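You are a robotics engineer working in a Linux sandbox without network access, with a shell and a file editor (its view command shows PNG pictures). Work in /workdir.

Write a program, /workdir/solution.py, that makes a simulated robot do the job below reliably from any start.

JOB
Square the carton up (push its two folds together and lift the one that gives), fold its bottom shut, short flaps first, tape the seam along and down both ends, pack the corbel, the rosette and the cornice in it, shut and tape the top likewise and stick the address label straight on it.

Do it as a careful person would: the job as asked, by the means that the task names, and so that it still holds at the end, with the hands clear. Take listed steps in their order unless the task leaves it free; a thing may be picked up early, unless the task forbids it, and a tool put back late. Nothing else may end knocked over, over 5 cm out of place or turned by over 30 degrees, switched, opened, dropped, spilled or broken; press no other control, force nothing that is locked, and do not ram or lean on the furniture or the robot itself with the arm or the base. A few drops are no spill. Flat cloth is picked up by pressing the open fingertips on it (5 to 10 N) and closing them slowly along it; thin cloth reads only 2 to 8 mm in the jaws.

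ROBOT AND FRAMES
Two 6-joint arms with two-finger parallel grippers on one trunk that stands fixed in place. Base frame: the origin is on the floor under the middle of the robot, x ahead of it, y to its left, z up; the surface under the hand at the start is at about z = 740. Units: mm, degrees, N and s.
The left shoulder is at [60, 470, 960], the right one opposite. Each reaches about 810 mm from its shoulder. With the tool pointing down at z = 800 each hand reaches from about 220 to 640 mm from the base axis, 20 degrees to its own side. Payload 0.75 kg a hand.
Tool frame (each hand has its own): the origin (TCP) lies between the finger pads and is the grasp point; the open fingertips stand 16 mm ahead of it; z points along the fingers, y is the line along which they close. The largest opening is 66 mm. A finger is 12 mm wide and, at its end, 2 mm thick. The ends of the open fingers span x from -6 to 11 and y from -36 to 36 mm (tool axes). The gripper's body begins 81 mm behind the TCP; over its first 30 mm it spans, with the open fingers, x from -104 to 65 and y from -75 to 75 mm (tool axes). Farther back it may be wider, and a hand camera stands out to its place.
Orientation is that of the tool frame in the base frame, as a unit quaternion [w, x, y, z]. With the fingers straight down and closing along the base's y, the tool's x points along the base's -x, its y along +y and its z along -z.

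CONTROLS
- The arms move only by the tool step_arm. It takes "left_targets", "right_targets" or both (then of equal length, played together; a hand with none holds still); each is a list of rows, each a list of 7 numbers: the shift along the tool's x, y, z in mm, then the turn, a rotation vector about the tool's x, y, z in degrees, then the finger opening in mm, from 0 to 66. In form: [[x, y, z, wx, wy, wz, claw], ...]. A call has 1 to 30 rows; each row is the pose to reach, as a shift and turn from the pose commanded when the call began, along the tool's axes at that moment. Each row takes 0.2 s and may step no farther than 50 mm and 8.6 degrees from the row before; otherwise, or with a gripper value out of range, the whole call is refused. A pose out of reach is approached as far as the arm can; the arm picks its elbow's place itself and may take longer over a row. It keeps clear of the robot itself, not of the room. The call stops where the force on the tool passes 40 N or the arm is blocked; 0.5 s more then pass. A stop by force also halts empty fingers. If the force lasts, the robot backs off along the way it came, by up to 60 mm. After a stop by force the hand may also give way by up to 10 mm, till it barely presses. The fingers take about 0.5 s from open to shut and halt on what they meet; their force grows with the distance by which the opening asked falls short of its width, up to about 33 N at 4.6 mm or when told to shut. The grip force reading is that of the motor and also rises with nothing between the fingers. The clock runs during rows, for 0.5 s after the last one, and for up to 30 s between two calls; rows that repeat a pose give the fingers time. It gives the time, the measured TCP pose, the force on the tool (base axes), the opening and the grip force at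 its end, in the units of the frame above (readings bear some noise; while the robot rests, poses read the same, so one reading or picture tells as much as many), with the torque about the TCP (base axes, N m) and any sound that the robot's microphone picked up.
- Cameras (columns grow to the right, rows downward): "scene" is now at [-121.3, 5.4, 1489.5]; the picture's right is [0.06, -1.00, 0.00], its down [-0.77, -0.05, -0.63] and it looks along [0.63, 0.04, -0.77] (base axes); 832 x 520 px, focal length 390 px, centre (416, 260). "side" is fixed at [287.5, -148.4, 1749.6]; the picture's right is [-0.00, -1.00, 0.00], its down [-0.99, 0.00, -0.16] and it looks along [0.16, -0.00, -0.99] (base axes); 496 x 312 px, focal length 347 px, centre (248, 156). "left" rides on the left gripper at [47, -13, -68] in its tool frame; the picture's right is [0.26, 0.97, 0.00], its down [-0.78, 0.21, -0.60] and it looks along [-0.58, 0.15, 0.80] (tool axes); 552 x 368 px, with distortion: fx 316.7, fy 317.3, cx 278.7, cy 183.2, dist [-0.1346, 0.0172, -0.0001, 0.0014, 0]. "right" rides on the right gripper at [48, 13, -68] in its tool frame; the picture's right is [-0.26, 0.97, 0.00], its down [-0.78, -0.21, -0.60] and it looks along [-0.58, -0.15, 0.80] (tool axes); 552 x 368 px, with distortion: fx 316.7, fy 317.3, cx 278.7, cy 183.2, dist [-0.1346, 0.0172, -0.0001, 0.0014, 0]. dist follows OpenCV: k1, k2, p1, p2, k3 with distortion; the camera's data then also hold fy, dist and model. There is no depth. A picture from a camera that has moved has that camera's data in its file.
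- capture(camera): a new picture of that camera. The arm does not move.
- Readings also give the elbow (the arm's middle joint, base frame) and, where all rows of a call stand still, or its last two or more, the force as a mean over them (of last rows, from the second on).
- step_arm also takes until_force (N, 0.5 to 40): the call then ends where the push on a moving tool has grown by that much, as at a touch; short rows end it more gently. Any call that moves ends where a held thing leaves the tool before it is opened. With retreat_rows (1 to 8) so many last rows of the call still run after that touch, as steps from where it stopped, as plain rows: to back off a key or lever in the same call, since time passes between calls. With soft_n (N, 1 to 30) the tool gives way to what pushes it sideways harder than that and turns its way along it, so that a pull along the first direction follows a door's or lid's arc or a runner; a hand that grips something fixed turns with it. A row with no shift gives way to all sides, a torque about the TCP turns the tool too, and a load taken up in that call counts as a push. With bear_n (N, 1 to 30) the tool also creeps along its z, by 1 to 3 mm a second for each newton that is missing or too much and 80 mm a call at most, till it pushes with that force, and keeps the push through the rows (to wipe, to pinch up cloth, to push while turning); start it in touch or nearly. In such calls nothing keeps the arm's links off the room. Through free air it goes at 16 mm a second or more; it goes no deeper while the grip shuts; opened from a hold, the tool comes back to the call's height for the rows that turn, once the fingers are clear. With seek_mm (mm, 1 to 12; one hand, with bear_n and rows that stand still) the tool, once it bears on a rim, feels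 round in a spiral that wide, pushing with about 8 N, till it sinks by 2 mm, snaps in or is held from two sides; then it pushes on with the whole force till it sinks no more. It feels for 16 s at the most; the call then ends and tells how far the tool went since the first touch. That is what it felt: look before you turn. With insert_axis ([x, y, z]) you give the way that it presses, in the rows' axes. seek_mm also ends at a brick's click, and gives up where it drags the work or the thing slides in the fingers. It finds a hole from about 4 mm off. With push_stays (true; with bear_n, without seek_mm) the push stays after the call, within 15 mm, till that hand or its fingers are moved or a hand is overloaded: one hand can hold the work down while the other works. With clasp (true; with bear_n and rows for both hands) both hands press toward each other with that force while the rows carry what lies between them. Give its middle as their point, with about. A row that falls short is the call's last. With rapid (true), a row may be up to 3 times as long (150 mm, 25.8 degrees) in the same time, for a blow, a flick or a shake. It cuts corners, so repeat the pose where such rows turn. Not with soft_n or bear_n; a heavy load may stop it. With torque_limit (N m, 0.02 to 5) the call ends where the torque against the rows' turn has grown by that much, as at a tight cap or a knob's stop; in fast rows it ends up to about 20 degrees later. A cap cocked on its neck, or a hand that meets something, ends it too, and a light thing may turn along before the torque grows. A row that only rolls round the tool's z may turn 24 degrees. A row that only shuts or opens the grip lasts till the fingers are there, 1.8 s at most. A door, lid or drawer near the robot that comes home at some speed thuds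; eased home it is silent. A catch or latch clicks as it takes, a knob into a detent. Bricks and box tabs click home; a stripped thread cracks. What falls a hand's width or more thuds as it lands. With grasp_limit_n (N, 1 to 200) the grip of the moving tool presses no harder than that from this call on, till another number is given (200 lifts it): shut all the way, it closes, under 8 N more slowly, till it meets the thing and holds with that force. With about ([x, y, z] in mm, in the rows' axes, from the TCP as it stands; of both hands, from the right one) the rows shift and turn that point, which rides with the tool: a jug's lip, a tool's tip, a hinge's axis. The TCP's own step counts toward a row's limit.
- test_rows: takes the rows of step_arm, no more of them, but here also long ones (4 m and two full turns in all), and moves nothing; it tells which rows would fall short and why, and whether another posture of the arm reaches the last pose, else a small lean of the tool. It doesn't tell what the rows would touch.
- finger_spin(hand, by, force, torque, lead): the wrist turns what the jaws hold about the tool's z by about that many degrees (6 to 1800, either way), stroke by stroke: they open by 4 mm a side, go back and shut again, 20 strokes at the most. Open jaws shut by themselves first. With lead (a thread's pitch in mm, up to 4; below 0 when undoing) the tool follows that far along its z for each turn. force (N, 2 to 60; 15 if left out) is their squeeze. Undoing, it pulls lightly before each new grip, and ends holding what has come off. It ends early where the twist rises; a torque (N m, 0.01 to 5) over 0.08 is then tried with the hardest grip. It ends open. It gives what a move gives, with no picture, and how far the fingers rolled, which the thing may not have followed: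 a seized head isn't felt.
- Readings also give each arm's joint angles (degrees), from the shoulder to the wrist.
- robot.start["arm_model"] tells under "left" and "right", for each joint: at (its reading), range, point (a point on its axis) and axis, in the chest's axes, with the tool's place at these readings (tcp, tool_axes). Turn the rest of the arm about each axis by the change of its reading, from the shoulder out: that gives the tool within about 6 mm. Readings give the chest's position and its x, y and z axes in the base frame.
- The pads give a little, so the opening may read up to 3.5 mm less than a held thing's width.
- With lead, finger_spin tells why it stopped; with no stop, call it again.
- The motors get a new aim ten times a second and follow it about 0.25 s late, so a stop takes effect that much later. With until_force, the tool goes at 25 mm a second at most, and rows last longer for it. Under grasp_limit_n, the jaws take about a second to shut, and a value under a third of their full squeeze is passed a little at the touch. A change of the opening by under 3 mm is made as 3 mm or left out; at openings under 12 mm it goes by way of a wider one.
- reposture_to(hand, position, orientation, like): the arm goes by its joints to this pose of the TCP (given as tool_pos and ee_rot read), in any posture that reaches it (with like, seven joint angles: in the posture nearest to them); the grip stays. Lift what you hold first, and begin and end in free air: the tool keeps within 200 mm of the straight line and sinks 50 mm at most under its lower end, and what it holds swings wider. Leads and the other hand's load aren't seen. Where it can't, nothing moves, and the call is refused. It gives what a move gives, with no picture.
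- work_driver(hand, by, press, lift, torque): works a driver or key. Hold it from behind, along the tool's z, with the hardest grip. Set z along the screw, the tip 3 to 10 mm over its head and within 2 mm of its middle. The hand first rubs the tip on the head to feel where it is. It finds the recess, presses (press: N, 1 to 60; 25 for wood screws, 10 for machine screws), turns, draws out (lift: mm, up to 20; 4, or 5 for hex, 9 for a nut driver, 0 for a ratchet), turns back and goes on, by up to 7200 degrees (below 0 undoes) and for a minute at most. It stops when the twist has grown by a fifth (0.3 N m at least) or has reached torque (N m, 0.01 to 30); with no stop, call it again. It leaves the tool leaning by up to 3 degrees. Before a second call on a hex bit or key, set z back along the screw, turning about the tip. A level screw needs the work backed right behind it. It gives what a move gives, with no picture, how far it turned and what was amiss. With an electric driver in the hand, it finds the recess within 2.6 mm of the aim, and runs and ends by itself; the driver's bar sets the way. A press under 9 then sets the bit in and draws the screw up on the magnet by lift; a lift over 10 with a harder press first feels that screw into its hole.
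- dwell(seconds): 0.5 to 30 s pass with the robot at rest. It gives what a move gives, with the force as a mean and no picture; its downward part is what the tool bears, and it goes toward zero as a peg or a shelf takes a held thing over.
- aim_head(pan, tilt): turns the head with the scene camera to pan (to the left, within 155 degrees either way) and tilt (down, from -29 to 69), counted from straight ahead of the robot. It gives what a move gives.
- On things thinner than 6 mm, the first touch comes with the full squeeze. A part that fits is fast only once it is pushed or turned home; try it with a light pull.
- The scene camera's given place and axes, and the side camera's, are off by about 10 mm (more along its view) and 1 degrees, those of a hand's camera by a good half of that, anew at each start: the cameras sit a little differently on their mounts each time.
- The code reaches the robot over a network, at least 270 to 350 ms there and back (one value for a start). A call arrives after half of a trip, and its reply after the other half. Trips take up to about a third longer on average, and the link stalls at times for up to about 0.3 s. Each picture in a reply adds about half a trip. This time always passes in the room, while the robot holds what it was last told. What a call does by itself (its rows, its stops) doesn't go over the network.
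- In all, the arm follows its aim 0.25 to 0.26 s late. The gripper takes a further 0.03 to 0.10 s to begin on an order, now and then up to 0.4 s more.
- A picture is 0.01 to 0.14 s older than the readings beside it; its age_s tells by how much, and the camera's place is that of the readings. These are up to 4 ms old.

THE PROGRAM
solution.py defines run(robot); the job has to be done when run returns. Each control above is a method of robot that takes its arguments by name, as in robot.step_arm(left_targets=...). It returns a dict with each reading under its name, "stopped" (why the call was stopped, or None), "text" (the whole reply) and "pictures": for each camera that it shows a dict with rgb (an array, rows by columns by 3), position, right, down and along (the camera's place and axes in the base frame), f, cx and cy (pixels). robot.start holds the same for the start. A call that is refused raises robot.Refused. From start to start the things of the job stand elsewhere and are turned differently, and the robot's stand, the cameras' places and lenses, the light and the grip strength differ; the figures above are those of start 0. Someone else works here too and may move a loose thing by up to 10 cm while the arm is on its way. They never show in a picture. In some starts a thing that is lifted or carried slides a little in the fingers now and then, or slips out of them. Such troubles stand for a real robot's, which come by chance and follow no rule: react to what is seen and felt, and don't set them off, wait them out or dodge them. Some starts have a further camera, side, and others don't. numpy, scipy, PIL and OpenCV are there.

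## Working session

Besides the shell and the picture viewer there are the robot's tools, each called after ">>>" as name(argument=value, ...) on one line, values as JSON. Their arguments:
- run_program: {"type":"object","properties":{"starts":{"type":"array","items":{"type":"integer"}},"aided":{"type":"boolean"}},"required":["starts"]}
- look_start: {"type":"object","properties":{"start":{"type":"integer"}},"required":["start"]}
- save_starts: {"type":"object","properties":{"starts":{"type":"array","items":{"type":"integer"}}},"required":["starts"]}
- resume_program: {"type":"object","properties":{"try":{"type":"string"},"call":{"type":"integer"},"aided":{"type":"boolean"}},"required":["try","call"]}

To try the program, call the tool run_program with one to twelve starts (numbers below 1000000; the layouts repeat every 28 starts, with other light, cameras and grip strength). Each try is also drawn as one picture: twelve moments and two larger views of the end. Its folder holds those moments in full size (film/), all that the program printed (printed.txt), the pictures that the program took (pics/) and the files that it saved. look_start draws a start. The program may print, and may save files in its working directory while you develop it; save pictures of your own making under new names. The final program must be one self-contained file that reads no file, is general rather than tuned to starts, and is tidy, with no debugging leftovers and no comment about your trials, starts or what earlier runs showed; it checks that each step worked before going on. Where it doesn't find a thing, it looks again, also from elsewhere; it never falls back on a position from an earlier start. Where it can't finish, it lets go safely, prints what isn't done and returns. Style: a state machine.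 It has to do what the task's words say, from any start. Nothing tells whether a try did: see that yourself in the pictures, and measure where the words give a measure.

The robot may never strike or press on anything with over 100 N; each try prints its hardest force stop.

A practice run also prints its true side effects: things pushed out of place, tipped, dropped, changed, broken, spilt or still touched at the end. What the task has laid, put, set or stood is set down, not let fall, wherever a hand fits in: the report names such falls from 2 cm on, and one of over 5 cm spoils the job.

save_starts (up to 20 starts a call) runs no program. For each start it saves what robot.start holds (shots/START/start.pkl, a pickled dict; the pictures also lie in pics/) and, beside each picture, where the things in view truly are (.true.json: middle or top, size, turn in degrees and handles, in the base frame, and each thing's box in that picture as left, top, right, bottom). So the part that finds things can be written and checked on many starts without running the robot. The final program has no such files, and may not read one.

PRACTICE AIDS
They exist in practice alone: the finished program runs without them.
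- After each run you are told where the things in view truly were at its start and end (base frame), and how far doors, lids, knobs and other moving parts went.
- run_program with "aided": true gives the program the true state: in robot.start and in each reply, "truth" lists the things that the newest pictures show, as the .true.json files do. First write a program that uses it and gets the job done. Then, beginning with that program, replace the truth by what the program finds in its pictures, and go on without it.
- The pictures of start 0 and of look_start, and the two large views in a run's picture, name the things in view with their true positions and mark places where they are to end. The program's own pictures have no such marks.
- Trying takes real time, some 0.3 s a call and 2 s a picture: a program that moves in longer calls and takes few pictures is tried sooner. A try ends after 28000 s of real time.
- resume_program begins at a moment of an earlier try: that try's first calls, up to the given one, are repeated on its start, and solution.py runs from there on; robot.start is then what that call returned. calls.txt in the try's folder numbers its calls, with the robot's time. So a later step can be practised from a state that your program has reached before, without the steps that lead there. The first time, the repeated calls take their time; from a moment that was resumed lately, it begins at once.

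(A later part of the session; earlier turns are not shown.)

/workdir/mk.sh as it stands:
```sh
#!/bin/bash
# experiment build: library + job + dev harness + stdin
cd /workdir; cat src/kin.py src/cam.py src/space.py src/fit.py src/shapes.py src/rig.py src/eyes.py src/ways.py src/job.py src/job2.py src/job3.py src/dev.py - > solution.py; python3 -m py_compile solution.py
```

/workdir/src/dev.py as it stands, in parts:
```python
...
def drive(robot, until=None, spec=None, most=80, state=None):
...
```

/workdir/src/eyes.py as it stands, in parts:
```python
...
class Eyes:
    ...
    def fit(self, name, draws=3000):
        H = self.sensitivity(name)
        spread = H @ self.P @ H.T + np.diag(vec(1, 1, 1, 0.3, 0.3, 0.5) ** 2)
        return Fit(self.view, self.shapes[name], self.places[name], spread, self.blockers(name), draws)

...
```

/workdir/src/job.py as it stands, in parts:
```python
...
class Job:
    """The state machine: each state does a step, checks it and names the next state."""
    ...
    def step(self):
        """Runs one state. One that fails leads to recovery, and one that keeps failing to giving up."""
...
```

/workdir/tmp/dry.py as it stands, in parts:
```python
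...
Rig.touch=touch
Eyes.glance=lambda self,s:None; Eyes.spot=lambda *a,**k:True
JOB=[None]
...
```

```bash
cd /workdir/tmp; sed -i 's/^Eyes.glance=lambda self,s:None; Eyes.spot=lambda \*a,\*\*k:True/Eyes.glance=lambda self,s:None; Eyes.spot=lambda self,name,q=0.48,widely=True: widely or name!="label"; Eyes.label_shows=lambda self:True/' dry.py; V=1 timeout 400 python3 w10.py done 8 22 2>&1 | tail -20; head -30 ../src/kin.py
cat > ../src/main.py <<'E'


def run(robot):
    job = Job(robot)
    while job.state != "done":
        job.step()
    for doubt in job.doubts:
        print(f"In doubt: {doubt}.")
E
cat > ../final.sh <<'E'
#!/bin/bash
cd /workdir; cat src/kin.py src/cam.py src/space.py src/fit.py src/shapes.py src/rig.py src/eyes.py src/ways.py src/job.py src/job2.py src/job3.py src/main.py > solution.py; python3 -m py_compile solution.py
E
chmod +x ../final.sh
```

```text
### 8   take rosette left sh 0 a 14 l 50 t 0;   ! r 23 tip (482 -538 973) st575 q4 111 m2 other328 body168 tape:2060 put_gun_back:2067
   ! r 25 tip (534 -423 980) st580 q4 101 m1 other156 body220 tape:2029
17s
### 22   take cornice left sh 0 a 0 l 38 t 0;   ! r 19 tip (558 -455 1010) st580 q4 65 m2 other222 body197 tape:2029
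19s
import itertools
import math
from collections import Counter

import cv2
import numpy as np
from scipy.spatial.transform import Rotation

EX, EY, EZ = np.eye(3)
DOWN = np.diag([-1.0, 1.0, -1.0])
SIDE = {"left": 1.0, "right": -1.0}
UPPER, FORE, HAND = math.hypot(300.0, 60.0), 300.0, 199.7
CRANK = math.atan2(60.0, 300.0)
LIMITS = np.array([[-175, 175], [-104, 70], [2, 178], [-175, 175], [-105, 126], [-175, 175]], float)


def vec(*a):
    return np.array(a, float)


def unit(v):
    return np.asarray(v, float) / np.linalg.norm(v)


def turn(axis, degrees):
    return from_rotvec(unit(axis) * degrees)


def rotvec(R):
    return np.degrees(Rotation.from_matrix(R).as_rotvec())
```

```bash
cd /workdir; rm -rf src_087; cp -r src src_087; ./mk.sh <<'E'
def run(robot):
    drive(robot)
E
```

```text
(no output)
```

>>> run_program(starts=[36,40,42,43,44,45,46,47,48,49,50,51], aided=true)

```text
start 36: the program ran to its end; ended at 2054 s after 988 calls; force stops 0; side effects: none; picture: runs/087_start36/film.png
truly, at the start (base frame, mm): carton middle [446.0, -159.0, 742.0], turned -80.0 degrees; corbel middle [387.0, 52.0, 765.0], turned 120.0 degrees; carton inside top [404.0, -166.0, 818.0], turned -80.0 degrees; rosette middle [588.0, 13.0, 751.0], turned -171.0 degrees; cornice middle [494.0, 118.0, 757.0], turned -78.0 degrees; address label middle [667.0, -334.0, 815.0], turned -96.0 degrees; carton front bottom flap middle [361.0, -174.0, 742.0], turned to 0.0 degrees (shut 90.0, open 0.0); carton left bottom flap middle [360.0, -143.0, 748.0], turned to 0.0 degrees (shut 90.0, open 0.0); carton back bottom flap middle [386.0, -321.0, 751.0], turned to 0.0 degrees (shut 90.0, open 0.0); carton left wall middle [441.0, -129.0, 748.0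], turned to 2.0 degrees (shut 90.0, open 0.0); carton back wall middle [471.0, -307.0, 751.0], turned to 178.0 degrees (shut 90.0, open 0.0); brass wing nut middle [420.0, 228.0, 750.0], turned -90.0 degrees; carton left top flap middle [522.0, -115.0, 748.0], turned to 0.0 degrees (shut 90.0, open 0.0); carton front top flap middle [531.0, -144.0, 742.0], turned to 0.0 degrees (shut 90.0, open 0.0); carton back top flap middle [556.0, -292.0, 751.0], turned to 0.0 degrees (shut 90.0, open 0.0); cheek block middle [410.0, 298.0, 760.0], turned -90.0 degrees
truly, at the end (base frame, mm): carton middle [340.0, -191.0, 790.0], turned 139.0 degrees; corbel middle [436.0, -154.0, 772.0], turned 47.0 degrees; carton inside top [390.0, -133.0, 748.0], turned 139.0 degrees; rosette middle [401.0, -108.0, 754.0], turned -132.0 degrees; cornice middle [395.0, -128.0, 782.0], turned -135.0 degrees; address label middle [365.0, -161.0, 840.0], turned -131.0 degrees; cheek block middle [410.0, 360.0, 760.0], turned -90.0 degrees; cheek block middle [410.0, 298.0, 760.0], turned -90.0 degrees; red pillar middle [505.0, 360.0, 784.0], turned -90.0 degrees; green pillar middle [505.0, 300.0, 789.0], turned -90.0 degrees; red tape gun middle [520.0, -528.0, 769.0], turned -14.0 degrees; brass wing nut middle [420.0, 228.0, 750.0], turned -90.0 degrees; mould slipper middle [455.0, 560.0, 800.0], turned -90.0 degrees; brass wing nut middle [490.0, 228.0, 750.0], turned -90.0 degrees; carton front top flap middle [365.0, -162.0, 838.0], turned to 90.3 degrees (shut 90.0, open 0.0); carton left top flap middle [438.0, -177.0, 834.0], turned to 90.0 degrees (shut 90.0, open 0.0)
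truly, parts that move: carton front bottom flap turns from 90 (shut) to 0 (open) degrees: 0 at the start, -3.3 to 90.3 on the way, 90 at the end; carton left bottom flap turns from 90 (shut) to 0 (open) degrees: 0 at the start, 0 to 156.6 on the way, 89.7 at the end; carton back bottom flap turns from 90 (shut) to 0 (open) degrees: 0 at the start, -2.3 to 90.3 on the way, 90 at the end; carton left wall turns from 90 (shut) to 0 (open) degrees: 2 at the start, 2 to 91.7 on the way, 87.4 at the end; carton back wall turns from 90 (shut) to 0 (open) degrees: 178 at the start, 88.3 to 178 on the way, 92.6 at the end; carton left top flap turns from 90 (shut) to 0 (open) degrees: 0 at the start, 0 to 98 on the way, 90 at the end; carton front top flap turns from 90 (shut) to 0 (open) degrees: 0 at the start, -2.9 to 90.4 on the way, 90.3 at the end; carton back top flap turns from 90 (shut) to 0 (open) degrees: 0 at the start, -1.6 to 90.5 on the way, 89.9 at the end

start 40: the program ran to its end; ended at 1361 s after 688 calls; force stops 2, the hardest at 43 N; side effects: none; picture: runs/087_start40/film.png
truly, at the start (base frame, mm): carton middle [329.0, -154.0, 742.0], turned -85.0 degrees; corbel middle [561.0, -137.0, 765.0], turned -156.0 degrees; carton inside top [288.0, -158.0, 818.0], turned -85.0 degrees; rosette middle [573.0, 8.0, 751.0], turned 160.0 degrees; cornice middle [274.0, 73.0, 757.0], turned -72.0 degrees; address label middle [585.0, -365.0, 815.0], turned -90.0 degrees; carton back wall middle [342.0, -303.0, 751.0], turned to 178.0 degrees (shut 90.0, open 0.0); carton back top flap middle [429.0, -296.0, 751.0], turned to 0.0 degrees (shut 90.0, open 0.0); carton back bottom flap middle [256.0, -311.0, 751.0], turned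 to 0.0 degrees (shut 90.0, open 0.0); carton front top flap middle [415.0, -146.0, 742.0], turned to 0.0 degrees (shut 90.0, open 0.0); carton left wall middle [327.0, -124.0, 748.0], turned to 2.0 degrees (shut 90.0, open 0.0); carton left top flap middle [409.0, -117.0, 748.0], turned to 0.0 degrees (shut 90.0, open 0.0); carton front bottom flap middle [243.0, -161.0, 742.0], turned to 0.0 degrees (shut 90.0, open 0.0); red tape gun middle [398.0, -521.0, 769.0], turned 2.0 degrees; carton left bottom flap middle [245.0, -131.0, 748.0], turned to 0.0 degrees (shut 90.0, open 0.0); label feeder middle [611.0, -365.0, 777.0], turned -90.0 degrees
truly, at the end (base frame, mm): carton middle [326.0, -194.0, 790.0], turned 140.0 degrees; corbel middle [424.0, -156.0, 772.0], turned -132.0 degrees; carton inside top [376.0, -136.0, 748.0], turned 140.0 degrees; rosette middle [389.0, -102.0, 756.0], turned -132.0 degrees; cornice middle [360.0, -146.0, 777.0], turned -129.0 degrees; address label middle [355.0, -162.0, 840.0], turned -130.0 degrees; red pillar middle [405.0, 360.0, 784.0], turned -90.0 degrees; green pillar middle [405.0, 300.0, 789.0], turned -90.0 degrees; cheek block middle [310.0, 360.0, 760.0], turned -90.0 degrees; red tape gun middle [411.0, -509.0, 769.0], turned 4.0 degrees; cheek block middle [310.0, 298.0, 760.0], turned -90.0 degrees; mould slipper middle [355.0, 560.0, 800.0], turned -90.0 degrees; brace middle [485.0, 385.0, 745.0], turned -90.0 degrees; brass wing nut middle [320.0, 228.0, 750.0], turned -90.0 degrees; brass wing nut middle [390.0, 228.0, 750.0], turned -90.0 degrees; push knob middle [475.0, 230.0, 763.0], turned -90.0 degrees
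truly, parts that move: carton back wall turns from 90 (shut) to 0 (open) degrees: 178 at the start, 87.9 to 178 on the way, 92.6 at the end; carton back top flap turns from 90 (shut) to 0 (open) degrees: 0 at the start, -1.8 to 90.5 on the way, 90.3 at the end; carton back bottom flap turns from 90 (shut) to 0 (open) degrees: 0 at the start, -2.3 to 90.4 on the way, 90 at the end; carton front top flap turns from 90 (shut) to 0 (open) degrees: 0 at the start, -1.9 to 90.4 on the way, 90.4 at the end; carton left wall turns from 90 (shut) to 0 (open) degrees: 2 at the start, 2 to 92.1 on the way, 87.4 at the end; carton left top flap turns from 90 (shut) to 0 (open) degrees: 0 at the start, 0 to 96.7 on the way, 90 at the end; carton front bottom flap turns from 90 (shut) to 0 (open) degrees: 0 at the start, -3 to 90.4 on the way, 90 at the end; carton left bottom flap turns from 90 (shut) to 0 (open) degrees: 0 at the start, 0 to 160 on the way, 89.7 at the end

start 42: the program ran to its end; ended at 800 s after 400 calls; force stops 0; side effects: cast corbel is still touched; cast rosette is still touched; cast cornice is still touched; picture: runs/087_start42/film.png
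truly, at the start (base frame, mm): carton middle [454.0, -149.0, 742.0], turned -94.0 degrees; corbel middle [384.0, 20.0, 765.0], turned -176.0 degrees; carton inside top [412.0, -147.0, 818.0], turned -94.0 degrees; rosette middle [622.0, -7.0, 751.0], turned 82.0 degrees; cornice middle [457.0, 121.0, 757.0], turned 43.0 degrees; address label middle [702.0, -372.0, 815.0], turned -94.0 degrees; carton back wall middle [444.0, -299.0, 751.0], turned to 178.0 degrees (shut 90.0, open 0.0); carton back top flap middle [530.0, -305.0, 751.0], turned to 0.0 degrees (shut 90.0, open 0.0); red tape gun middle [474.0, -489.0, 769.0], turned 7.0 degrees; carton back bottom flap middle [357.0, -293.0, 751.0], turned to 0.0 degrees (shut 90.0, open 0.0); carton front top flap middle [540.0, -155.0, 742.0], turned to 0.0 degrees (shut 90.0, open 0.0); brass wing nut middle [420.0, 228.0, 750.0], turned -90.0 degrees; label feeder middle [727.0, -374.0, 777.0], turned -94.0 degrees; carton left wall middle [456.0, -119.0, 748.0], turned to 2.0 degrees (shut 90.0, open 0.0); carton left top flap middle [538.0, -125.0, 748.0], turned to 0.0 degrees (shut 90.0, open 0.0); carton front bottom flap middle [368.0, -144.0, 742.0], turned to 0.0 degrees (shut 90.0, open 0.0)
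truly, at the end (base frame, mm): carton middle [424.0, -70.0, 864.0], turned 143.0 degrees; corbel middle [2.0, -130.0, 858.0], turned 89.0 degrees; carton inside top [377.0, -131.0, 906.0], turned 143.0 degrees; rosette middle [59.0, -6.0, 844.0], turned -24.0 degrees; cornice middle [2.0, 115.0, 850.0], turned -90.0 degrees; address label middle [702.0, -372.0, 815.0], turned -94.0 degrees; carton back bottom flap middle [349.0, -158.0, 912.0], turned to 90.1 degrees (shut 90.0, open 0.0); carton back wall middle [326.0, -188.0, 864.0], turned to 92.6 degrees (shut 90.0, open 0.0); carton right bottom flap middle [319.0, -89.0, 908.0], turned to 90.1 degrees (shut 90.0, open 0.0); cheek block middle [410.0, 360.0, 760.0], turned -90.0 degrees; carton right wall middle [290.0, -64.0, 864.0], turned to 87.4 degrees (shut 90.0, open 0.0); cheek block middle [410.0, 298.0, 760.0], turned -90.0 degrees; red pillar middle [505.0, 360.0, 784.0], turned -90.0 degrees; green pillar middle [505.0, 300.0, 789.0], turned -90.0 degrees; carton front bottom flap middle [401.0, -100.0, 912.0], turned to 90.3 degrees (shut 90.0, open 0.0); carton back top flap middle [326.0, -188.0, 778.0], turned to -0.2 degrees (shut 90.0, open 0.0)
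truly, parts that move: carton back wall turns from 90 (shut) to 0 (open) degrees: 178 at the start, 88.4 to 178 on the way, 92.6 at the end; carton back top flap turns from 90 (shut) to 0 (open) degrees: 0 at the start, -2.1 to 5 on the way, -0.2 at the end; carton back bottom flap turns from 90 (shut) to 0 (open) degrees: 0 at the start, -1.9 to 90.4 on the way, 90.1 at the end; carton front top flap turns from 90 (shut) to 0 (open) degrees: 0 at the start, -7.6 to 1.9 on the way, -1.6 at the end; carton left wall turns from 90 (shut) to 0 (open) degrees: 2 at the start, 2 to 91.6 on the way, 87.4 at the end; carton left top flap turns from 90 (shut) to 0 (open) degrees: 0 at the start, 0 to 0 on the way, 0 at the end; carton front bottom flap turns from 90 (shut) to 0 (open) degrees: 0 at the start, -3.1 to 90.3 on the way, 90.3 at the end; carton left bottom flap turns from 90 (shut) to 0 (open) degrees: 0 at the start, 0 to 158.9 on the way, 90.4 at the end

start 43: the program ran to its end; ended at 2659 s after 1278 calls; force stops 2, the hardest at 40 N; side effects: none; picture: runs/087_start43/film.png
truly, at the start (base frame, mm): corbel middle [631.0, -51.0, 765.0], turned -94.0 degrees; carton inside top [398.0, -140.0, 818.0], turned -90.0 degrees; rosette middle [560.0, 111.0, 751.0], turned -10.0 degrees; cornice middle [644.0, -221.0, 757.0], turned -154.0 degrees; address label middle [635.0, -365.0, 815.0], turned -90.0 degrees; mould stock middle [485.0, 760.0, 811.0], turned -90.0 degrees; mould slipper middle [405.0, 560.0, 800.0], turned -90.0 degrees; zinc cornice profile middle [485.0, 820.0, 794.0], turned -90.0 degrees; packing piece middle [420.0, 880.0, 805.0], turned -90.0 degrees; carton back bottom flap middle [354.0, -290.0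, 751.0], turned to 0.0 degrees (shut 90.0, open 0.0); carton back wall middle [440.0, -290.0, 751.0], turned to 178.0 degrees (shut 90.0, open 0.0); red pillar middle [455.0, 360.0, 784.0], turned -90.0 degrees; carton back top flap middle [526.0, -290.0, 751.0], turned to 0.0 degrees (shut 90.0, open 0.0); carton front bottom flap middle [354.0, -140.0, 742.0], turned to 0.0 degrees (shut 90.0, open 0.0); cheek block middle [360.0, 360.0, 760.0], turned -90.0 degrees; carton left bottom flap middle [358.0, -110.0, 748.0], turned to 0.0 degrees (shut 90.0, open 0.0)
truly, at the end (base frame, mm): carton middle [331.0, -200.0, 790.0], turned 141.0 degrees; corbel middle [433.0, -156.0, 772.0], turned 49.0 degrees; carton inside top [380.0, -140.0, 748.0], turned 141.0 degrees; rosette middle [391.0, -113.0, 754.0], turned -37.0 degrees; cornice middle [385.0, -136.0, 782.0], turned -129.0 degrees; address label middle [363.0, -165.0, 840.0], turned -129.0 degrees; cheek block middle [360.0, 360.0, 760.0], turned -90.0 degrees; red pillar middle [455.0, 360.0, 784.0], turned -90.0 degrees; cheek block middle [360.0, 298.0, 760.0], turned -90.0 degrees; green pillar middle [455.0, 300.0, 789.0], turned -90.0 degrees; red tape gun middle [458.0, -504.0, 769.0], turned 5.0 degrees; brass wing nut middle [370.0, 228.0, 750.0], turned -90.0 degrees; mould slipper middle [405.0, 560.0, 800.0], turned -90.0 degrees; brass wing nut middle [440.0, 228.0, 750.0], turned -90.0 degrees; brace middle [535.0, 385.0, 745.0], turned -90.0 degrees; carton front top flap middle [356.0, -170.0, 838.0], turned to 90.4 degrees (shut 90.0, open 0.0)
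truly, parts that move: carton back bottom flap turns from 90 (shut) to 0 (open) degrees: 0 at the start, -2.2 to 90.4 on the way, 90 at the end; carton back wall turns from 90 (shut) to 0 (open) degrees: 178 at the start, 89.3 to 178 on the way, 92.6 at the end; carton back top flap turns from 90 (shut) to 0 (open) degrees: 0 at the start, -1.5 to 90.5 on the way, 90.3 at the end; carton front bottom flap turns from 90 (shut) to 0 (open) degrees: 0 at the start, -3.3 to 90.4 on the way, 90 at the end; carton left bottom flap turns from 90 (shut) to 0 (open) degrees: 0 at the start, 0 to 157.6 on the way, 89.7 at the end; carton left wall turns from 90 (shut) to 0 (open) degrees: 2 at the start, 2 to 90.7 on the way, 87.4 at the end; carton left top flap turns from 90 (shut) to 0 (open) degrees: 0 at the start, 0 to 99.1 on the way, 90 at the end; carton front top flap turns from 90 (shut) to 0 (open) degrees: 0 at the start, -2.3 to 90.4 on the way, 90.4 at the end

start 44: the program ran to its end; ended at 1082 s after 563 calls; force stops 4, the hardest at 45 N; side effects: sample carton left top is still touched; sample carton front top is still touched; picture: runs/087_start44/film.png
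truly, at the start (base frame, mm): carton middle [344.0, -169.0, 742.0], turned -79.0 degrees; corbel middle [394.0, 68.0, 765.0], turned -35.0 degrees; carton inside top [302.0, -177.0, 818.0], turned -79.0 degrees; rosette middle [463.0, 159.0, 751.0], turned -11.0 degrees; cornice middle [557.0, -24.0, 757.0], turned 139.0 degrees; address label middle [615.0, -380.0, 815.0], turned -101.0 degrees; red tape gun middle [384.0, -504.0, 769.0], turned 9.0 degrees; carton back top flap middle [457.0, -299.0, 751.0], turned to 0.0 degrees (shut 90.0, open 0.0); carton back wall middle [373.0, -316.0, 751.0], turned to 178.0 degrees (shut 90.0, open 0.0); label feeder middle [640.0, -385.0, 777.0], turned -101.0 degrees; carton left top flap middle [419.0, -123.0, 748.0], turned to 0.0 degrees (shut 90.0, open 0.0); carton left wall middle [338.0, -140.0, 748.0], turned to 2.0 degrees (shut 90.0, open 0.0); carton back bottom flap middle [288.0, -333.0, 751.0], turned to 0.0 degrees (shut 90.0, open 0.0); brass wing nut middle [320.0, 228.0, 750.0], turned -90.0 degrees; brass wing nut middle [390.0, 228.0, 750.0], turned -90.0 degrees; push knob middle [475.0, 230.0, 763.0], turned -90.0 degrees
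truly, at the end (base frame, mm): carton middle [285.0, -485.0, 978.0], turned -179.0 degrees; corbel middle [355.0, -394.0, 929.0], turned -96.0 degrees; carton inside top [302.0, -435.0, 908.0], turned -179.0 degrees; rosette middle [296.0, -410.0, 903.0], turned -3.0 degrees; cornice middle [302.0, -401.0, 932.0], turned 84.0 degrees; address label middle [615.0, -380.0, 815.0], turned -101.0 degrees; carton front top flap middle [265.0, -459.0, 1057.0], turned to -20.9 degrees (shut 90.0, open 0.0); carton left top flap middle [350.0, -394.0, 1001.0], turned to 87.2 degrees (shut 90.0, open 0.0); carton left wall middle [397.0, -414.0, 971.0], turned to 90.5 degrees (shut 90.0, open 0.0); carton front bottom flap middle [299.0, -472.0, 920.0], turned to 89.9 degrees (shut 90.0, open 0.0); carton left bottom flap middle [370.0, -435.0, 923.0], turned to 89.7 degrees (shut 90.0, open 0.0); carton right top flap middle [217.0, -397.0, 967.0], turned to 89.1 degrees (shut 90.0, open 0.0); carton back top flap middle [282.0, -339.0, 988.0], turned to 47.6 degrees (shut 90.0, open 0.0); carton back bottom flap middle [308.0, -403.0, 886.0], turned to 89.7 degrees (shut 90.0, open 0.0); carton back wall middle [301.0, -347.0, 911.0], turned to 89.5 degrees (shut 90.0, open 0.0); carton right wall middle [190.0, -417.0, 919.0], turned to 90.5 degrees (shut 90.0, open 0.0)
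truly, parts that move: carton back top flap turns from 90 (shut) to 0 (open) degrees: 0 at the start, -0.8 to 90.6 on the way, 47.6 at the end; carton back wall turns from 90 (shut) to 0 (open) degrees: 178 at the start, 88.5 to 178 on the way, 89.5 at the end; carton left top flap turns from 90 (shut) to 0 (open) degrees: 0 at the start, 0 to 97.5 on the way, 87.2 at the end; carton left wall turns from 90 (shut) to 0 (open) degrees: 2 at the start, 2 to 91.5 on the way, 90.5 at the end; carton back bottom flap turns from 90 (shut) to 0 (open) degrees: 0 at the start, -2.3 to 90.5 on the way, 89.7 at the end; carton left bottom flap turns from 90 (shut) to 0 (open) degrees: 0 at the start, 0 to 157.4 on the way, 89.7 at the end; carton front bottom flap turns from 90 (shut) to 0 (open) degrees: 0 at the start, -3.1 to 90.5 on the way, 89.9 at the end; carton front top flap turns from 90 (shut) to 0 (open) degrees: 0 at the start, -21 to 0.7 on the way, -20.9 at the end

start 45: the program ran to its end; ended at 1494 s after 753 calls; force stops 1, the hardest at 40 N; side effects: none; picture: runs/087_start45/film.png
truly, at the start (base frame, mm): carton middle [397.0, -106.0, 742.0], turned -80.0 degrees; corbel middle [592.0, 59.0, 765.0], turned -117.0 degrees; carton inside top [355.0, -113.0, 818.0], turned -80.0 degrees; rosette middle [294.0, 133.0, 751.0], turned -31.0 degrees; cornice middle [418.0, 132.0, 757.0], turned 150.0 degrees; address label middle [627.0, -389.0, 815.0], turned -93.0 degrees; carton left wall middle [391.0, -76.0, 748.0], turned to 2.0 degrees (shut 90.0, open 0.0); carton left bottom flap middle [310.0, -91.0, 748.0], turned to 0.0 degrees (shut 90.0, open 0.0); carton left top flap middle [472.0, -61.0, 748.0], turned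 to 0.0 degrees (shut 90.0, open 0.0); brass wing nut middle [320.0, 228.0, 750.0], turned -90.0 degrees; brass wing nut middle [390.0, 228.0, 750.0], turned -90.0 degrees; carton front bottom flap middle [312.0, -121.0, 742.0], turned to 0.0 degrees (shut 90.0, open 0.0); push knob middle [475.0, 230.0, 763.0], turned -90.0 degrees; carton front top flap middle [482.0, -90.0, 742.0], turned to 0.0 degrees (shut 90.0, open 0.0); green pillar middle [405.0, 300.0, 789.0], turned -90.0 degrees; carton back bottom flap middle [339.0, -269.0, 751.0], turned to 0.0 degrees (shut 90.0, open 0.0)
truly, at the end (base frame, mm): carton middle [334.0, -176.0, 790.0], turned 140.0 degrees; corbel middle [430.0, -139.0, 772.0], turned 46.0 degrees; carton inside top [383.0, -117.0, 748.0], turned 140.0 degrees; rosette middle [395.0, -91.0, 756.0], turned -129.0 degrees; cornice middle [385.0, -115.0, 784.0], turned 50.0 degrees; address label middle [366.0, -146.0, 840.0], turned -130.0 degrees; red pillar middle [405.0, 360.0, 784.0], turned -90.0 degrees; cheek block middle [310.0, 360.0, 760.0], turned -90.0 degrees; green pillar middle [405.0, 300.0, 789.0], turned -90.0 degrees; red tape gun middle [394.0, -449.0, 769.0], turned 22.0 degrees; cheek block middle [310.0, 298.0, 760.0], turned -90.0 degrees; mould slipper middle [355.0, 560.0, 800.0], turned -90.0 degrees; brace middle [485.0, 385.0, 745.0], turned -90.0 degrees; brass wing nut middle [320.0, 228.0, 750.0], turned -90.0 degrees; brass wing nut middle [390.0, 228.0, 750.0], turned -90.0 degrees; push knob middle [475.0, 230.0, 763.0], turned -90.0 degrees
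truly, parts that move: carton left wall turns from 90 (shut) to 0 (open) degrees: 2 at the start, 2 to 92.2 on the way, 87.4 at the end; carton left bottom flap turns from 90 (shut) to 0 (open) degrees: 0 at the start, 0 to 160.2 on the way, 89.7 at the end; carton left top flap turns from 90 (shut) to 0 (open) degrees: 0 at the start, 0 to 96.8 on the way, 90 at the end; carton front bottom flap turns from 90 (shut) to 0 (open) degrees: 0 at the start, -3 to 90.4 on the way, 90 at the end; carton front top flap turns from 90 (shut) to 0 (open) degrees: 0 at the start, -3.1 to 90.4 on the way, 90.3 at the end; carton back bottom flap turns from 90 (shut) to 0 (open) degrees: 0 at the start, -2.3 to 90.4 on the way, 90 at the end; carton right bottom flap turns from 90 (shut) to 0 (open) degrees: -0 at the start, -0 to 157.1 on the way, 89.7 at the end; carton back wall turns from 90 (shut) to 0 (open) degrees: 178 at the start, 87.8 to 178 on the way, 92.6 at the end

start 46: the program ran to its end; ended at 1142 s after 578 calls; force stops 4, the hardest at 45 N; side effects: sample carton left top is still touched; sample carton front top is still touched; picture: runs/087_start46/film.png
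truly, at the start (base frame, mm): carton middle [353.0, -146.0, 742.0], turned -86.0 degrees; corbel middle [323.0, 41.0, 765.0], turned 164.0 degrees; carton inside top [311.0, -149.0, 818.0], turned -86.0 degrees; rosette middle [447.0, 113.0, 751.0], turned -139.0 degrees; cornice middle [586.0, 67.0, 757.0], turned -127.0 degrees; address label middle [571.0, -373.0, 815.0], turned -91.0 degrees; carton back top flap middle [448.0, -290.0, 751.0], turned to 0.0 degrees (shut 90.0, open 0.0); carton back wall middle [362.0, -296.0, 751.0], turned to 178.0 degrees (shut 90.0, open 0.0); carton back bottom flap middle [276.0, -301.0, 751.0], turned to 0.0 degrees (shut 90.0, open 0.0); label feeder middle [597.0, -373.0, 777.0], turned -91.0 degrees; red tape gun middle [365.0, -511.0, 769.0], turned 4.0 degrees; carton front top flap middle [439.0, -141.0, 742.0], turned to 0.0 degrees (shut 90.0, open 0.0); carton left top flap middle [433.0, -111.0, 748.0], turned to 0.0 degrees (shut 90.0, open 0.0); carton left wall middle [351.0, -116.0, 748.0], turned to 2.0 degrees (shut 90.0, open 0.0); carton front bottom flap middle [267.0, -152.0, 742.0], turned to 0.0 degrees (shut 90.0, open 0.0); brass wing nut middle [320.0, 228.0, 750.0], turned -90.0 degrees
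truly, at the end (base frame, mm): carton middle [284.0, -481.0, 979.0], turned -179.0 degrees; corbel middle [349.0, -388.0, 931.0], turned -96.0 degrees; carton inside top [300.0, -429.0, 911.0], turned -179.0 degrees; rosette middle [294.0, -400.0, 906.0], turned 178.0 degrees; cornice middle [295.0, -395.0, 935.0], turned -95.0 degrees; address label middle [571.0, -373.0, 815.0], turned -91.0 degrees; carton front top flap middle [264.0, -457.0, 1059.0], turned to -18.4 degrees (shut 90.0, open 0.0); carton left top flap middle [346.0, -391.0, 1005.0], turned to 86.0 degrees (shut 90.0, open 0.0); carton left wall middle [394.0, -409.0, 973.0], turned to 89.5 degrees (shut 90.0, open 0.0); carton front bottom flap middle [298.0, -466.0, 921.0], turned to 89.9 degrees (shut 90.0, open 0.0); carton left bottom flap middle [366.0, -429.0, 925.0], turned to 89.7 degrees (shut 90.0, open 0.0); carton right top flap middle [214.0, -394.0, 970.0], turned to 91.4 degrees (shut 90.0, open 0.0); carton back top flap middle [277.0, -334.0, 994.0], turned to 44.2 degrees (shut 90.0, open 0.0); carton back bottom flap middle [303.0, -396.0, 889.0], turned to 89.6 degrees (shut 90.0, open 0.0); carton back wall middle [296.0, -341.0, 916.0], turned to 90.4 degrees (shut 90.0, open 0.0); carton right wall middle [186.0, -412.0, 923.0], turned to 89.5 degrees (shut 90.0, open 0.0)
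truly, parts that move: carton back top flap turns from 90 (shut) to 0 (open) degrees: 0 at the start, -1.8 to 90.5 on the way, 44.2 at the end; carton back wall turns from 90 (shut) to 0 (open) degrees: 178 at the start, 88.8 to 178 on the way, 90.4 at the end; carton back bottom flap turns from 90 (shut) to 0 (open) degrees: 0 at the start, -2.3 to 90.5 on the way, 89.6 at the end; carton front top flap turns from 90 (shut) to 0 (open) degrees: 0 at the start, -18.4 to 1.1 on the way, -18.4 at the end; carton left top flap turns from 90 (shut) to 0 (open) degrees: 0 at the start, 0 to 94.3 on the way, 86 at the end; carton left wall turns from 90 (shut) to 0 (open) degrees: 2 at the start, 2 to 91.2 on the way, 89.5 at the end; carton front bottom flap turns from 90 (shut) to 0 (open) degrees: 0 at the start, -3 to 90.5 on the way, 89.9 at the end; carton left bottom flap turns from 90 (shut) to 0 (open) degrees: 0 at the start, 0 to 156.1 on the way, 89.7 at the end

start 47: the program ran to its end; ended at 1418 s after 717 calls; force stops 3, the hardest at 48 N; side effects: none; picture: runs/087_start47/film.png
truly, at the start (base frame, mm): corbel middle [256.0, 76.0, 765.0], turned 123.0 degrees; carton inside top [260.0, -95.0, 818.0], turned -94.0 degrees; rosette middle [487.0, -159.0, 751.0], turned 23.0 degrees; cornice middle [503.0, 58.0, 757.0], turned 152.0 degrees; address label middle [643.0, -368.0, 815.0], turned -90.0 degrees; carton back top flap middle [378.0, -252.0, 751.0], turned to 0.0 degrees (shut 90.0, open 0.0); red tape gun middle [373.0, -480.0, 769.0], turned 9.0 degrees; carton left top flap middle [386.0, -72.0, 748.0], turned to 0.0 degrees (shut 90.0, open 0.0); carton left wall middle [304.0, -67.0, 748.0], turned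 to 2.0 degrees (shut 90.0, open 0.0); carton front top flap middle [388.0, -103.0, 742.0], turned to 0.0 degrees (shut 90.0, open 0.0); carton back wall middle [292.0, -247.0, 751.0], turned to 178.0 degrees (shut 90.0, open 0.0); carton left bottom flap middle [221.0, -62.0, 748.0], turned to 0.0 degrees (shut 90.0, open 0.0); carton front bottom flap middle [215.0, -92.0, 742.0], turned to 0.0 degrees (shut 90.0, open 0.0); brass wing nut middle [320.0, 228.0, 750.0], turned -90.0 degrees; brass wing nut middle [390.0, 228.0, 750.0], turned -90.0 degrees; label feeder middle [669.0, -368.0, 777.0], turned -90.0 degrees
truly, at the end (base frame, mm): carton middle [332.0, -191.0, 790.0], turned 140.0 degrees; corbel middle [430.0, -152.0, 772.0], turned 48.0 degrees; carton inside top [382.0, -132.0, 748.0], turned 140.0 degrees; rosette middle [390.0, -106.0, 756.0], turned 50.0 degrees; cornice middle [384.0, -126.0, 784.0], turned 48.0 degrees; address label middle [360.0, -158.0, 840.0], turned -130.0 degrees; red pillar middle [405.0, 360.0, 784.0], turned -90.0 degrees; green pillar middle [405.0, 300.0, 789.0], turned -90.0 degrees; cheek block middle [310.0, 360.0, 760.0], turned -90.0 degrees; red tape gun middle [373.0, -473.0, 769.0], turned 12.0 degrees; cheek block middle [310.0, 298.0, 760.0], turned -90.0 degrees; mould slipper middle [355.0, 560.0, 800.0], turned -90.0 degrees; brace middle [485.0, 385.0, 745.0], turned -90.0 degrees; brass wing nut middle [320.0, 228.0, 750.0], turned -90.0 degrees; brass wing nut middle [390.0, 228.0, 750.0], turned -90.0 degrees; push knob middle [477.0, 230.0, 763.0], turned -89.0 degrees
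truly, parts that move: carton back top flap turns from 90 (shut) to 0 (open) degrees: 0 at the start, -1.5 to 90.4 on the way, 90.3 at the end; carton left top flap turns from 90 (shut) to 0 (open) degrees: 0 at the start, 0 to 99.3 on the way, 90 at the end; carton left wall turns from 90 (shut) to 0 (open) degrees: 2 at the start, 2 to 91.4 on the way, 87.4 at the end; carton front top flap turns from 90 (shut) to 0 (open) degrees: 0 at the start, -3.1 to 90.4 on the way, 90.3 at the end; carton back wall turns from 90 (shut) to 0 (open) degrees: 178 at the start, 88.6 to 178 on the way, 92.6 at the end; carton left bottom flap turns from 90 (shut) to 0 (open) degrees: 0 at the start, 0 to 155.5 on the way, 89.7 at the end; carton front bottom flap turns from 90 (shut) to 0 (open) degrees: 0 at the start, -3.1 to 90.4 on the way, 90 at the end; carton back bottom flap turns from 90 (shut) to 0 (open) degrees: 0 at the start, -2.3 to 90.4 on the way, 90 at the end

start 48: the program ran to its end; ended at 1470 s after 727 calls; force stops 0; side effects: none; picture: runs/087_start48/film.png
truly, at the start (base frame, mm): carton middle [330.0, -138.0, 742.0], turned -59.0 degrees; corbel middle [288.0, 103.0, 765.0], turned -72.0 degrees; carton inside top [294.0, -160.0, 818.0], turned -59.0 degrees; rosette middle [414.0, 141.0, 751.0], turned 146.0 degrees; cornice middle [588.0, -65.0, 757.0], turned -89.0 degrees; address label middle [644.0, -379.0, 815.0], turned -97.0 degrees; carton back wall middle [408.0, -266.0, 751.0], turned to 178.0 degrees (shut 90.0, open 0.0); carton back bottom flap middle [335.0, -311.0, 751.0], turned to 0.0 degrees (shut 90.0, open 0.0); brass wing nut middle [320.0, 228.0, 750.0], turned -90.0 degrees; brass wing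 nut middle [390.0, 228.0, 750.0], turned -90.0 degrees; carton left top flap middle [385.0, -69.0, 748.0], turned to 0.0 degrees (shut 90.0, open 0.0); carton back top flap middle [482.0, -221.0, 751.0], turned to 0.0 degrees (shut 90.0, open 0.0); push knob middle [475.0, 230.0, 763.0], turned -90.0 degrees; red tape gun middle [397.0, -481.0, 769.0], turned -6.0 degrees; green pillar middle [405.0, 300.0, 789.0], turned -90.0 degrees; carton front top flap middle [404.0, -93.0, 742.0], turned to 0.0 degrees (shut 90.0, open 0.0)
truly, at the end (base frame, mm): carton middle [328.0, -189.0, 790.0], turned 139.0 degrees; corbel middle [425.0, -149.0, 772.0], turned -130.0 degrees; carton inside top [378.0, -131.0, 748.0], turned 139.0 degrees; rosette middle [388.0, -96.0, 757.0], turned 48.0 degrees; cornice middle [363.0, -142.0, 777.0], turned -127.0 degrees; address label middle [353.0, -151.0, 840.0], turned -131.0 degrees; red pillar middle [405.0, 360.0, 784.0], turned -90.0 degrees; green pillar middle [405.0, 300.0, 789.0], turned -90.0 degrees; cheek block middle [310.0, 360.0, 760.0], turned -90.0 degrees; red tape gun middle [406.0, -492.0, 769.0], turned -21.0 degrees; cheek block middle [310.0, 298.0, 760.0], turned -90.0 degrees; mould slipper middle [355.0, 560.0, 800.0], turned -90.0 degrees; brace middle [485.0, 385.0, 745.0], turned -90.0 degrees; brass wing nut middle [320.0, 228.0, 750.0], turned -90.0 degrees; brass wing nut middle [390.0, 228.0, 750.0], turned -90.0 degrees; push knob middle [475.0, 230.0, 763.0], turned -90.0 degrees
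truly, parts that move: carton back wall turns from 90 (shut) to 0 (open) degrees: 178 at the start, 88.7 to 178 on the way, 92.6 at the end; carton back bottom flap turns from 90 (shut) to 0 (open) degrees: 0 at the start, -1.9 to 90.3 on the way, 90 at the end; carton left top flap turns from 90 (shut) to 0 (open) degrees: 0 at the start, 0 to 103.8 on the way, 90 at the end; carton back top flap turns from 90 (shut) to 0 (open) degrees: 0 at the start, -1.6 to 90.5 on the way, 90.3 at the end; carton front top flap turns from 90 (shut) to 0 (open) degrees: 0 at the start, -1.9 to 90.4 on the way, 90.3 at the end; carton left wall turns from 90 (shut) to 0 (open) degrees: 2 at the start, 2 to 91.3 on the way, 87.4 at the end; carton left bottom flap turns from 90 (shut) to 0 (open) degrees: 0 at the start, -0.1 to 158.5 on the way, 89.7 at the end; carton front bottom flap turns from 90 (shut) to 0 (open) degrees: 0 at the start, -3.1 to 90.4 on the way, 90 at the end

start 49: the simulator could not run this start; take another

start 50: the program ran to its end; ended at 1639 s after 799 calls; force stops 0; side effects: none; picture: runs/087_start50/film.png
truly, at the start (base frame, mm): carton middle [445.0, -141.0, 742.0], turned -90.0 degrees; corbel middle [458.0, 19.0, 765.0], turned -23.0 degrees; carton inside top [403.0, -141.0, 818.0], turned -90.0 degrees; rosette middle [444.0, 149.0, 751.0], turned -45.0 degrees; cornice middle [637.0, 111.0, 757.0], turned 123.0 degrees; address label middle [712.0, -310.0, 815.0], turned -97.0 degrees; carton left bottom flap middle [362.0, -111.0, 748.0], turned to 0.0 degrees (shut 90.0, open 0.0); carton left wall middle [445.0, -111.0, 748.0], turned to 2.0 degrees (shut 90.0, open 0.0); carton front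 bottom flap middle [358.0, -141.0, 742.0], turned to 0.0 degrees (shut 90.0, open 0.0); brass wing nut middle [470.0, 228.0, 750.0], turned -90.0 degrees; carton back bottom flap middle [359.0, -291.0, 751.0], turned to 0.0 degrees (shut 90.0, open 0.0); carton back wall middle [445.0, -291.0, 751.0], turned to 178.0 degrees (shut 90.0, open 0.0); carton left top flap middle [527.0, -110.0, 748.0], turned to 0.0 degrees (shut 90.0, open 0.0); cheek block middle [460.0, 298.0, 760.0], turned -90.0 degrees; brass wing nut middle [540.0, 228.0, 750.0], turned -90.0 degrees; carton back top flap middle [532.0, -290.0, 751.0], turned to 0.0 degrees (shut 90.0, open 0.0)
truly, at the end (base frame, mm): carton middle [354.0, -195.0, 790.0], turned 138.0 degrees; corbel middle [455.0, -160.0, 772.0], turned -132.0 degrees; carton inside top [406.0, -138.0, 748.0], turned 138.0 degrees; rosette middle [415.0, -113.0, 756.0], turned -132.0 degrees; cornice middle [408.0, -133.0, 784.0], turned 50.0 degrees; address label middle [385.0, -159.0, 840.0], turned -132.0 degrees; cheek block middle [460.0, 360.0, 760.0], turned -90.0 degrees; cheek block middle [460.0, 298.0, 760.0], turned -90.0 degrees; red pillar middle [555.0, 360.0, 784.0], turned -90.0 degrees; green pillar middle [555.0, 300.0, 789.0], turned -90.0 degrees; red tape gun middle [557.0, -505.0, 769.0], turned 15.0 degrees; brass wing nut middle [470.0, 228.0, 750.0], turned -90.0 degrees; mould slipper middle [505.0, 560.0, 800.0], turned -90.0 degrees; carton front top flap middle [380.0, -166.0, 838.0], turned to 90.3 degrees (shut 90.0, open 0.0); carton left top flap middle [453.0, -183.0, 834.0], turned to 90.0 degrees (shut 90.0, open 0.0); carton left wall middle [483.0, -207.0, 790.0], turned to 87.4 degrees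 (shut 90.0, open 0.0)
truly, parts that move: carton left bottom flap turns from 90 (shut) to 0 (open) degrees: 0 at the start, 0 to 157.2 on the way, 89.7 at the end; carton left wall turns from 90 (shut) to 0 (open) degrees: 2 at the start, 2 to 91.5 on the way, 87.4 at the end; carton front bottom flap turns from 90 (shut) to 0 (open) degrees: 0 at the start, -4 to 90.3 on the way, 90 at the end; carton back bottom flap turns from 90 (shut) to 0 (open) degrees: 0 at the start, -1.5 to 90.4 on the way, 90 at the end; carton back wall turns from 90 (shut) to 0 (open) degrees: 178 at the start, 88.5 to 178 on the way, 92.6 at the end; carton left top flap turns from 90 (shut) to 0 (open) degrees: 0 at the start, 0 to 98.7 on the way, 90 at the end; carton back top flap turns from 90 (shut) to 0 (open) degrees: 0 at the start, -1.9 to 90.5 on the way, 90.2 at the end; carton front top flap turns from 90 (shut) to 0 (open) degrees: 0 at the start, -3.3 to 90.4 on the way, 90.3 at the end

start 51: the program ran to its end; ended at 1333 s after 685 calls; force stops 0; side effects: none; picture: runs/087_start51/film.png
truly, at the start (base frame, mm): carton middle [440.0, -140.0, 742.0], turned -90.0 degrees; corbel middle [297.0, 82.0, 765.0], turned 132.0 degrees; carton inside top [398.0, -140.0, 818.0], turned -90.0 degrees; rosette middle [465.0, 151.0, 751.0], turned -62.0 degrees; cornice middle [612.0, 49.0, 757.0], turned 116.0 degrees; address label middle [635.0, -365.0, 815.0], turned -90.0 degrees; carton front bottom flap middle [354.0, -140.0, 742.0], turned to 0.0 degrees (shut 90.0, open 0.0); carton back bottom flap middle [354.0, -290.0, 751.0], turned to 0.0 degrees (shut 90.0, open 0.0); carton left bottom flap middle [358.0, -110.0, 748.0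], turned to 0.0 degrees (shut 90.0, open 0.0); carton back wall middle [440.0, -290.0, 751.0], turned to 178.0 degrees (shut 90.0, open 0.0); carton left wall middle [440.0, -110.0, 748.0], turned to 2.0 degrees (shut 90.0, open 0.0); carton front top flap middle [526.0, -140.0, 742.0], turned to 0.0 degrees (shut 90.0, open 0.0); carton back top flap middle [526.0, -290.0, 751.0], turned to 0.0 degrees (shut 90.0, open 0.0); carton left top flap middle [522.0, -110.0, 748.0], turned to 0.0 degrees (shut 90.0, open 0.0); brass wing nut middle [370.0, 228.0, 750.0], turned -90.0 degrees; brass wing nut middle [440.0, 228.0, 750.0], turned -90.0 degrees
truly, at the end (base frame, mm): carton middle [333.0, -193.0, 790.0], turned 140.0 degrees; corbel middle [429.0, -153.0, 772.0], turned 47.0 degrees; carton inside top [383.0, -134.0, 748.0], turned 140.0 degrees; rosette middle [391.0, -109.0, 756.0], turned -129.0 degrees; cornice middle [382.0, -131.0, 784.0], turned 50.0 degrees; address label middle [360.0, -157.0, 840.0], turned -130.0 degrees; cheek block middle [360.0, 360.0, 760.0], turned -90.0 degrees; red pillar middle [455.0, 360.0, 784.0], turned -90.0 degrees; green pillar middle [455.0, 300.0, 789.0], turned -90.0 degrees; cheek block middle [360.0, 298.0, 760.0], turned -90.0 degrees; red tape gun middle [456.0, -509.0, 769.0], turned 6.0 degrees; mould slipper middle [405.0, 560.0, 800.0], turned -90.0 degrees; brass wing nut middle [370.0, 228.0, 750.0], turned -90.0 degrees; brass wing nut middle [440.0, 228.0, 750.0], turned -90.0 degrees; brace middle [535.0, 385.0, 745.0], turned -90.0 degrees; push knob middle [525.0, 230.0, 763.0], turned -90.0 degrees
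truly, parts that move: carton front bottom flap turns from 90 (shut) to 0 (open) degrees: 0 at the start, -3.3 to 90.4 on the way, 90 at the end; carton back bottom flap turns from 90 (shut) to 0 (open) degrees: 0 at the start, -1.8 to 90.3 on the way, 90 at the end; carton left bottom flap turns from 90 (shut) to 0 (open) degrees: 0 at the start, 0 to 157.8 on the way, 89.7 at the end; carton back wall turns from 90 (shut) to 0 (open) degrees: 178 at the start, 88.4 to 178 on the way, 92.6 at the end; carton left wall turns from 90 (shut) to 0 (open) degrees: 2 at the start, 2 to 91.6 on the way, 87.4 at the end; carton front top flap turns from 90 (shut) to 0 (open) degrees: 0 at the start, -6 to 90.4 on the way, 90.4 at the end; carton back top flap turns from 90 (shut) to 0 (open) degrees: 0 at the start, -1.1 to 90.5 on the way, 90.2 at the end; carton left top flap turns from 90 (shut) to 0 (open) degrees: 0 at the start, -0.1 to 96.7 on the way, 90 at the end
```

```bash
cd /workdir; for d in runs/087_start*; do echo "## $d"; grep -E "TROUBLE|STOP|END" $d/log.txt | grep -v "left the tool" | cut -c1-200; done; tail -5 runs/087_start49/log.txt | cut -c1-200; tail -3 runs/087_start49/trace.txt | cut -c1-200; tail -3 runs/087_start49/calls.txt | cut -c1-300; ls runs/087_start49 | head -3; cat runs/087_start49/printed.txt | tail
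```

```text
## runs/087_start36
TROUBLE 633 check_tape Trouble('the tape does not run all the way') check_tape:2099
TROUBLE 764 check_tape Trouble('the tape does not run all the way') check_tape:2099
END done {'check_tape': 0} ['the tape on the top does not look complete']
## runs/087_start40
   STOP 98 ['stopped in row 2 (right hand): the force on the tool passed its limit at 43 N (the readings are'] lay_out:1563
   STOP 102 ['stopped in row 5 (right hand): the force on the tool passed its limit at 43 N (the readings are'] lay_out:1563
END done {'check_tape': 0} []
## runs/087_start42
   STOP 338 ['stopped in row 18 (right hand): the arm was blocked; the commanded pose is now the measured one'] recover:2403 find:1360 vantages:1352 view_from:1342
TROUBLE 341 recover Trouble('a move was stopped (stopped in row 18 (right hand): the arm was blocked)') recover:2403 find:1360 vantages:1352 view_from:1342 transit:1246 go:808 move_logged:2593 move:75
   STOP 367 ['stopped in row 17 (right hand): the arm was blocked (upper arm on something outside); the comma'] recover:2403 find:1360 vantages:1352 view_from:1342
TROUBLE 370 recover Trouble('a move was stopped (stopped in row 17 (right hand): the arm was blocked (upper arm on something outside))') recover:2403 find:1360 vantages:1352 view_from:1342 transit:124
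   STOP 396 ['stopped in row 17 (right hand): the arm was blocked (upper arm on something outside); the comma'] recover:2403 find:1360 vantages:1352 view_from:1342
TROUBLE 399 recover Trouble('a move was stopped (stopped in row 17 (right hand): the arm was blocked (upper arm on something outside))') recover:2403 find:1360 vantages:1352 view_from:1342 transit:124
END recover {'tape': 1, 'recover': 3} []
## runs/087_start43
   STOP 105 ['stopped in row 2 (right hand): the force on the tool passed its limit at 40 N (the readings are'] lay_out:1563
   STOP 128 ['stopped in row 2 (right hand): the force on the tool passed its limit at 40 N (the readings are'] lay_out:1563
TROUBLE 372 check_tape Trouble('the tape does not run all the way') check_tape:2099
TROUBLE 511 check_tape Trouble('the tape does not run all the way') check_tape:2099
TROUBLE 949 check_tape Trouble('the tape does not run all the way') check_tape:2099
TROUBLE 1080 check_tape Trouble('the tape does not run all the way') check_tape:2099
END done {'check_tape': 0} ['the tape on the bottom does not look complete', 'the tape on the top does not look complete']
## runs/087_start44
   STOP 103 ['stopped in row 4 (right hand): the force on the tool passed its limit at 40 N (the readings are'] lay_out:1563
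   STOP 107 ['stopped in row 8 (right hand): the force on the tool passed its limit at 40 N (the readings are'] lay_out:1563
   STOP 128 ['stopped in row 4 (right hand): the force on the tool passed its limit at 40 N (the readings are'] lay_out:1563
   STOP 533 ['stopped in row 3 (left hand): the force on the tool passed its limit at 45 N (the readings are '] fold_top:2244 fold_long_flaps:1876 fold_near_flap:1855
TROUBLE 536 fold_top Trouble('a move was stopped (stopped in row 3 (left hand): the force on the tool passed its limit at 45 N (the readings are from after the stop))') fold_top:2244 fold_long_flaps:1
TROUBLE 548 recover Trouble('cannot make out the carton') recover:2408 size_up:2383
TROUBLE 555 recover Trouble('cannot make out the carton') recover:2408 size_up:2383
TROUBLE 562 recover Trouble('cannot make out the carton') recover:2408 size_up:2383
END recover {'check_tape': 0, 'fold_top': 1, 'recover': 3} []
## runs/087_start45
TROUBLE 153 square_up Trouble('the carton has not opened') square_up:1606 hold_open:1644
   STOP 686 ['stopped in row 1 (right hand): the force on the tool passed its limit at 40 N (the readings are'] take_label:2274
END done {'square_up': 1, 'check_tape': 0} []
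## runs/087_start46
   STOP 98 ['stopped in row 2 (right hand): the force on the tool passed its limit at 40 N (the readings are'] lay_out:1563
   STOP 102 ['stopped in row 4 (right hand): the force on the tool passed its limit at 40 N (the readings are'] lay_out:1563
   STOP 119 ['stopped in row 4 (right hand): the force on the tool passed its limit at 40 N (the readings are'] lay_out:1563
   STOP 548 ['stopped in row 3 (left hand): the force on the tool passed its limit at 45 N (the readings are '] fold_top:2244 fold_long_flaps:1876 fold_near_flap:1855
TROUBLE 551 fold_top Trouble('a move was stopped (stopped in row 3 (left hand): the force on the tool passed its limit at 45 N (the readings are from after the stop))') fold_top:2244 fold_long_flaps:1
TROUBLE 563 recover Trouble('cannot make out the carton') recover:2408 size_up:2383
TROUBLE 570 recover Trouble('cannot make out the carton') recover:2408 size_up:2383
TROUBLE 577 recover Trouble('cannot make out the carton') recover:2408 size_up:2383
END recover {'check_tape': 0, 'fold_top': 1, 'recover': 3} []
## runs/087_start47
   STOP 104 ['stopped in row 4 (right hand): the force on the tool passed its limit at 48 N (the readings are'] lay_out:1563
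   STOP 106 ['stopped in row 3 (right hand): the force on the tool passed its limit at 40 N (the readings are'] lay_out:1563
   STOP 107 ['stopped in row 12 (right hand): the force on the tool passed its limit at 40 N (the readings ar'] lay_out:1563
END done {'check_tape': 0} []
## runs/087_start48
END done {'check_tape': 0} []
## runs/087_start49
   STOP 518 ['stopped in row 4 (left hand): the force on the tool passed its limit at 40 N (the readings are '] fold_top:2244 fold_long_flaps:1871 fold_far_flap:1834
TROUBLE 521 fold_top Trouble('a move was stopped (stopped in row 4 (left hand): the force on the tool passed its limit at 40 N (the readings are from after the stop))') fold_top:2244 fold_long_flaps:1
## runs/087_start50
TROUBLE 599 check_tape Trouble('the tape does not run all the way') check_tape:2099
END done {'check_tape': 0} []
## runs/087_start51
END done {'check_tape': 0} []
== 695 t1343 take_label
  699 r label ok q0.97 n134 at(608 -372 815) h-102 tw(3 -2 -1 1 -1 0) err(-9 0 0) -1
  703 r label ok q0.97 n160 at(609 -372 814) h-102 tw(1 -1 -1 0 0 0) err(-8 0 -1) -1
== 712 t1377 stick_label
  713 s carton ok q0.74 n123 at(378 -132 792) h-40 tw(0 0 1 0 0 0) err(-8 0 2) -1? c(339 -194 790) y141.0 t90 L=88 b[90 90? 90? 90?] t[90 97? 90 90] 
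720 stick_label:2294 op13.9 r w(-43 -32 10) e(4 0 -1) P(0 0 0) F(1 -3 4) o14  
721 stick_label:2296  r w(-53 -32 10) e(4 0 -1) P(0 0 0) F(3 -7 3) o14  
722 stick_label:2296  r w(-73 -32 10) e(5 0 -1) P(0 0 0) F(4 -5 2) o14  
eye_0004.pkl
eye_0007.pkl
eye_0010.pkltail: cannot open 'runs/087_start49/calls.txt' for reading: No such file or directory
```

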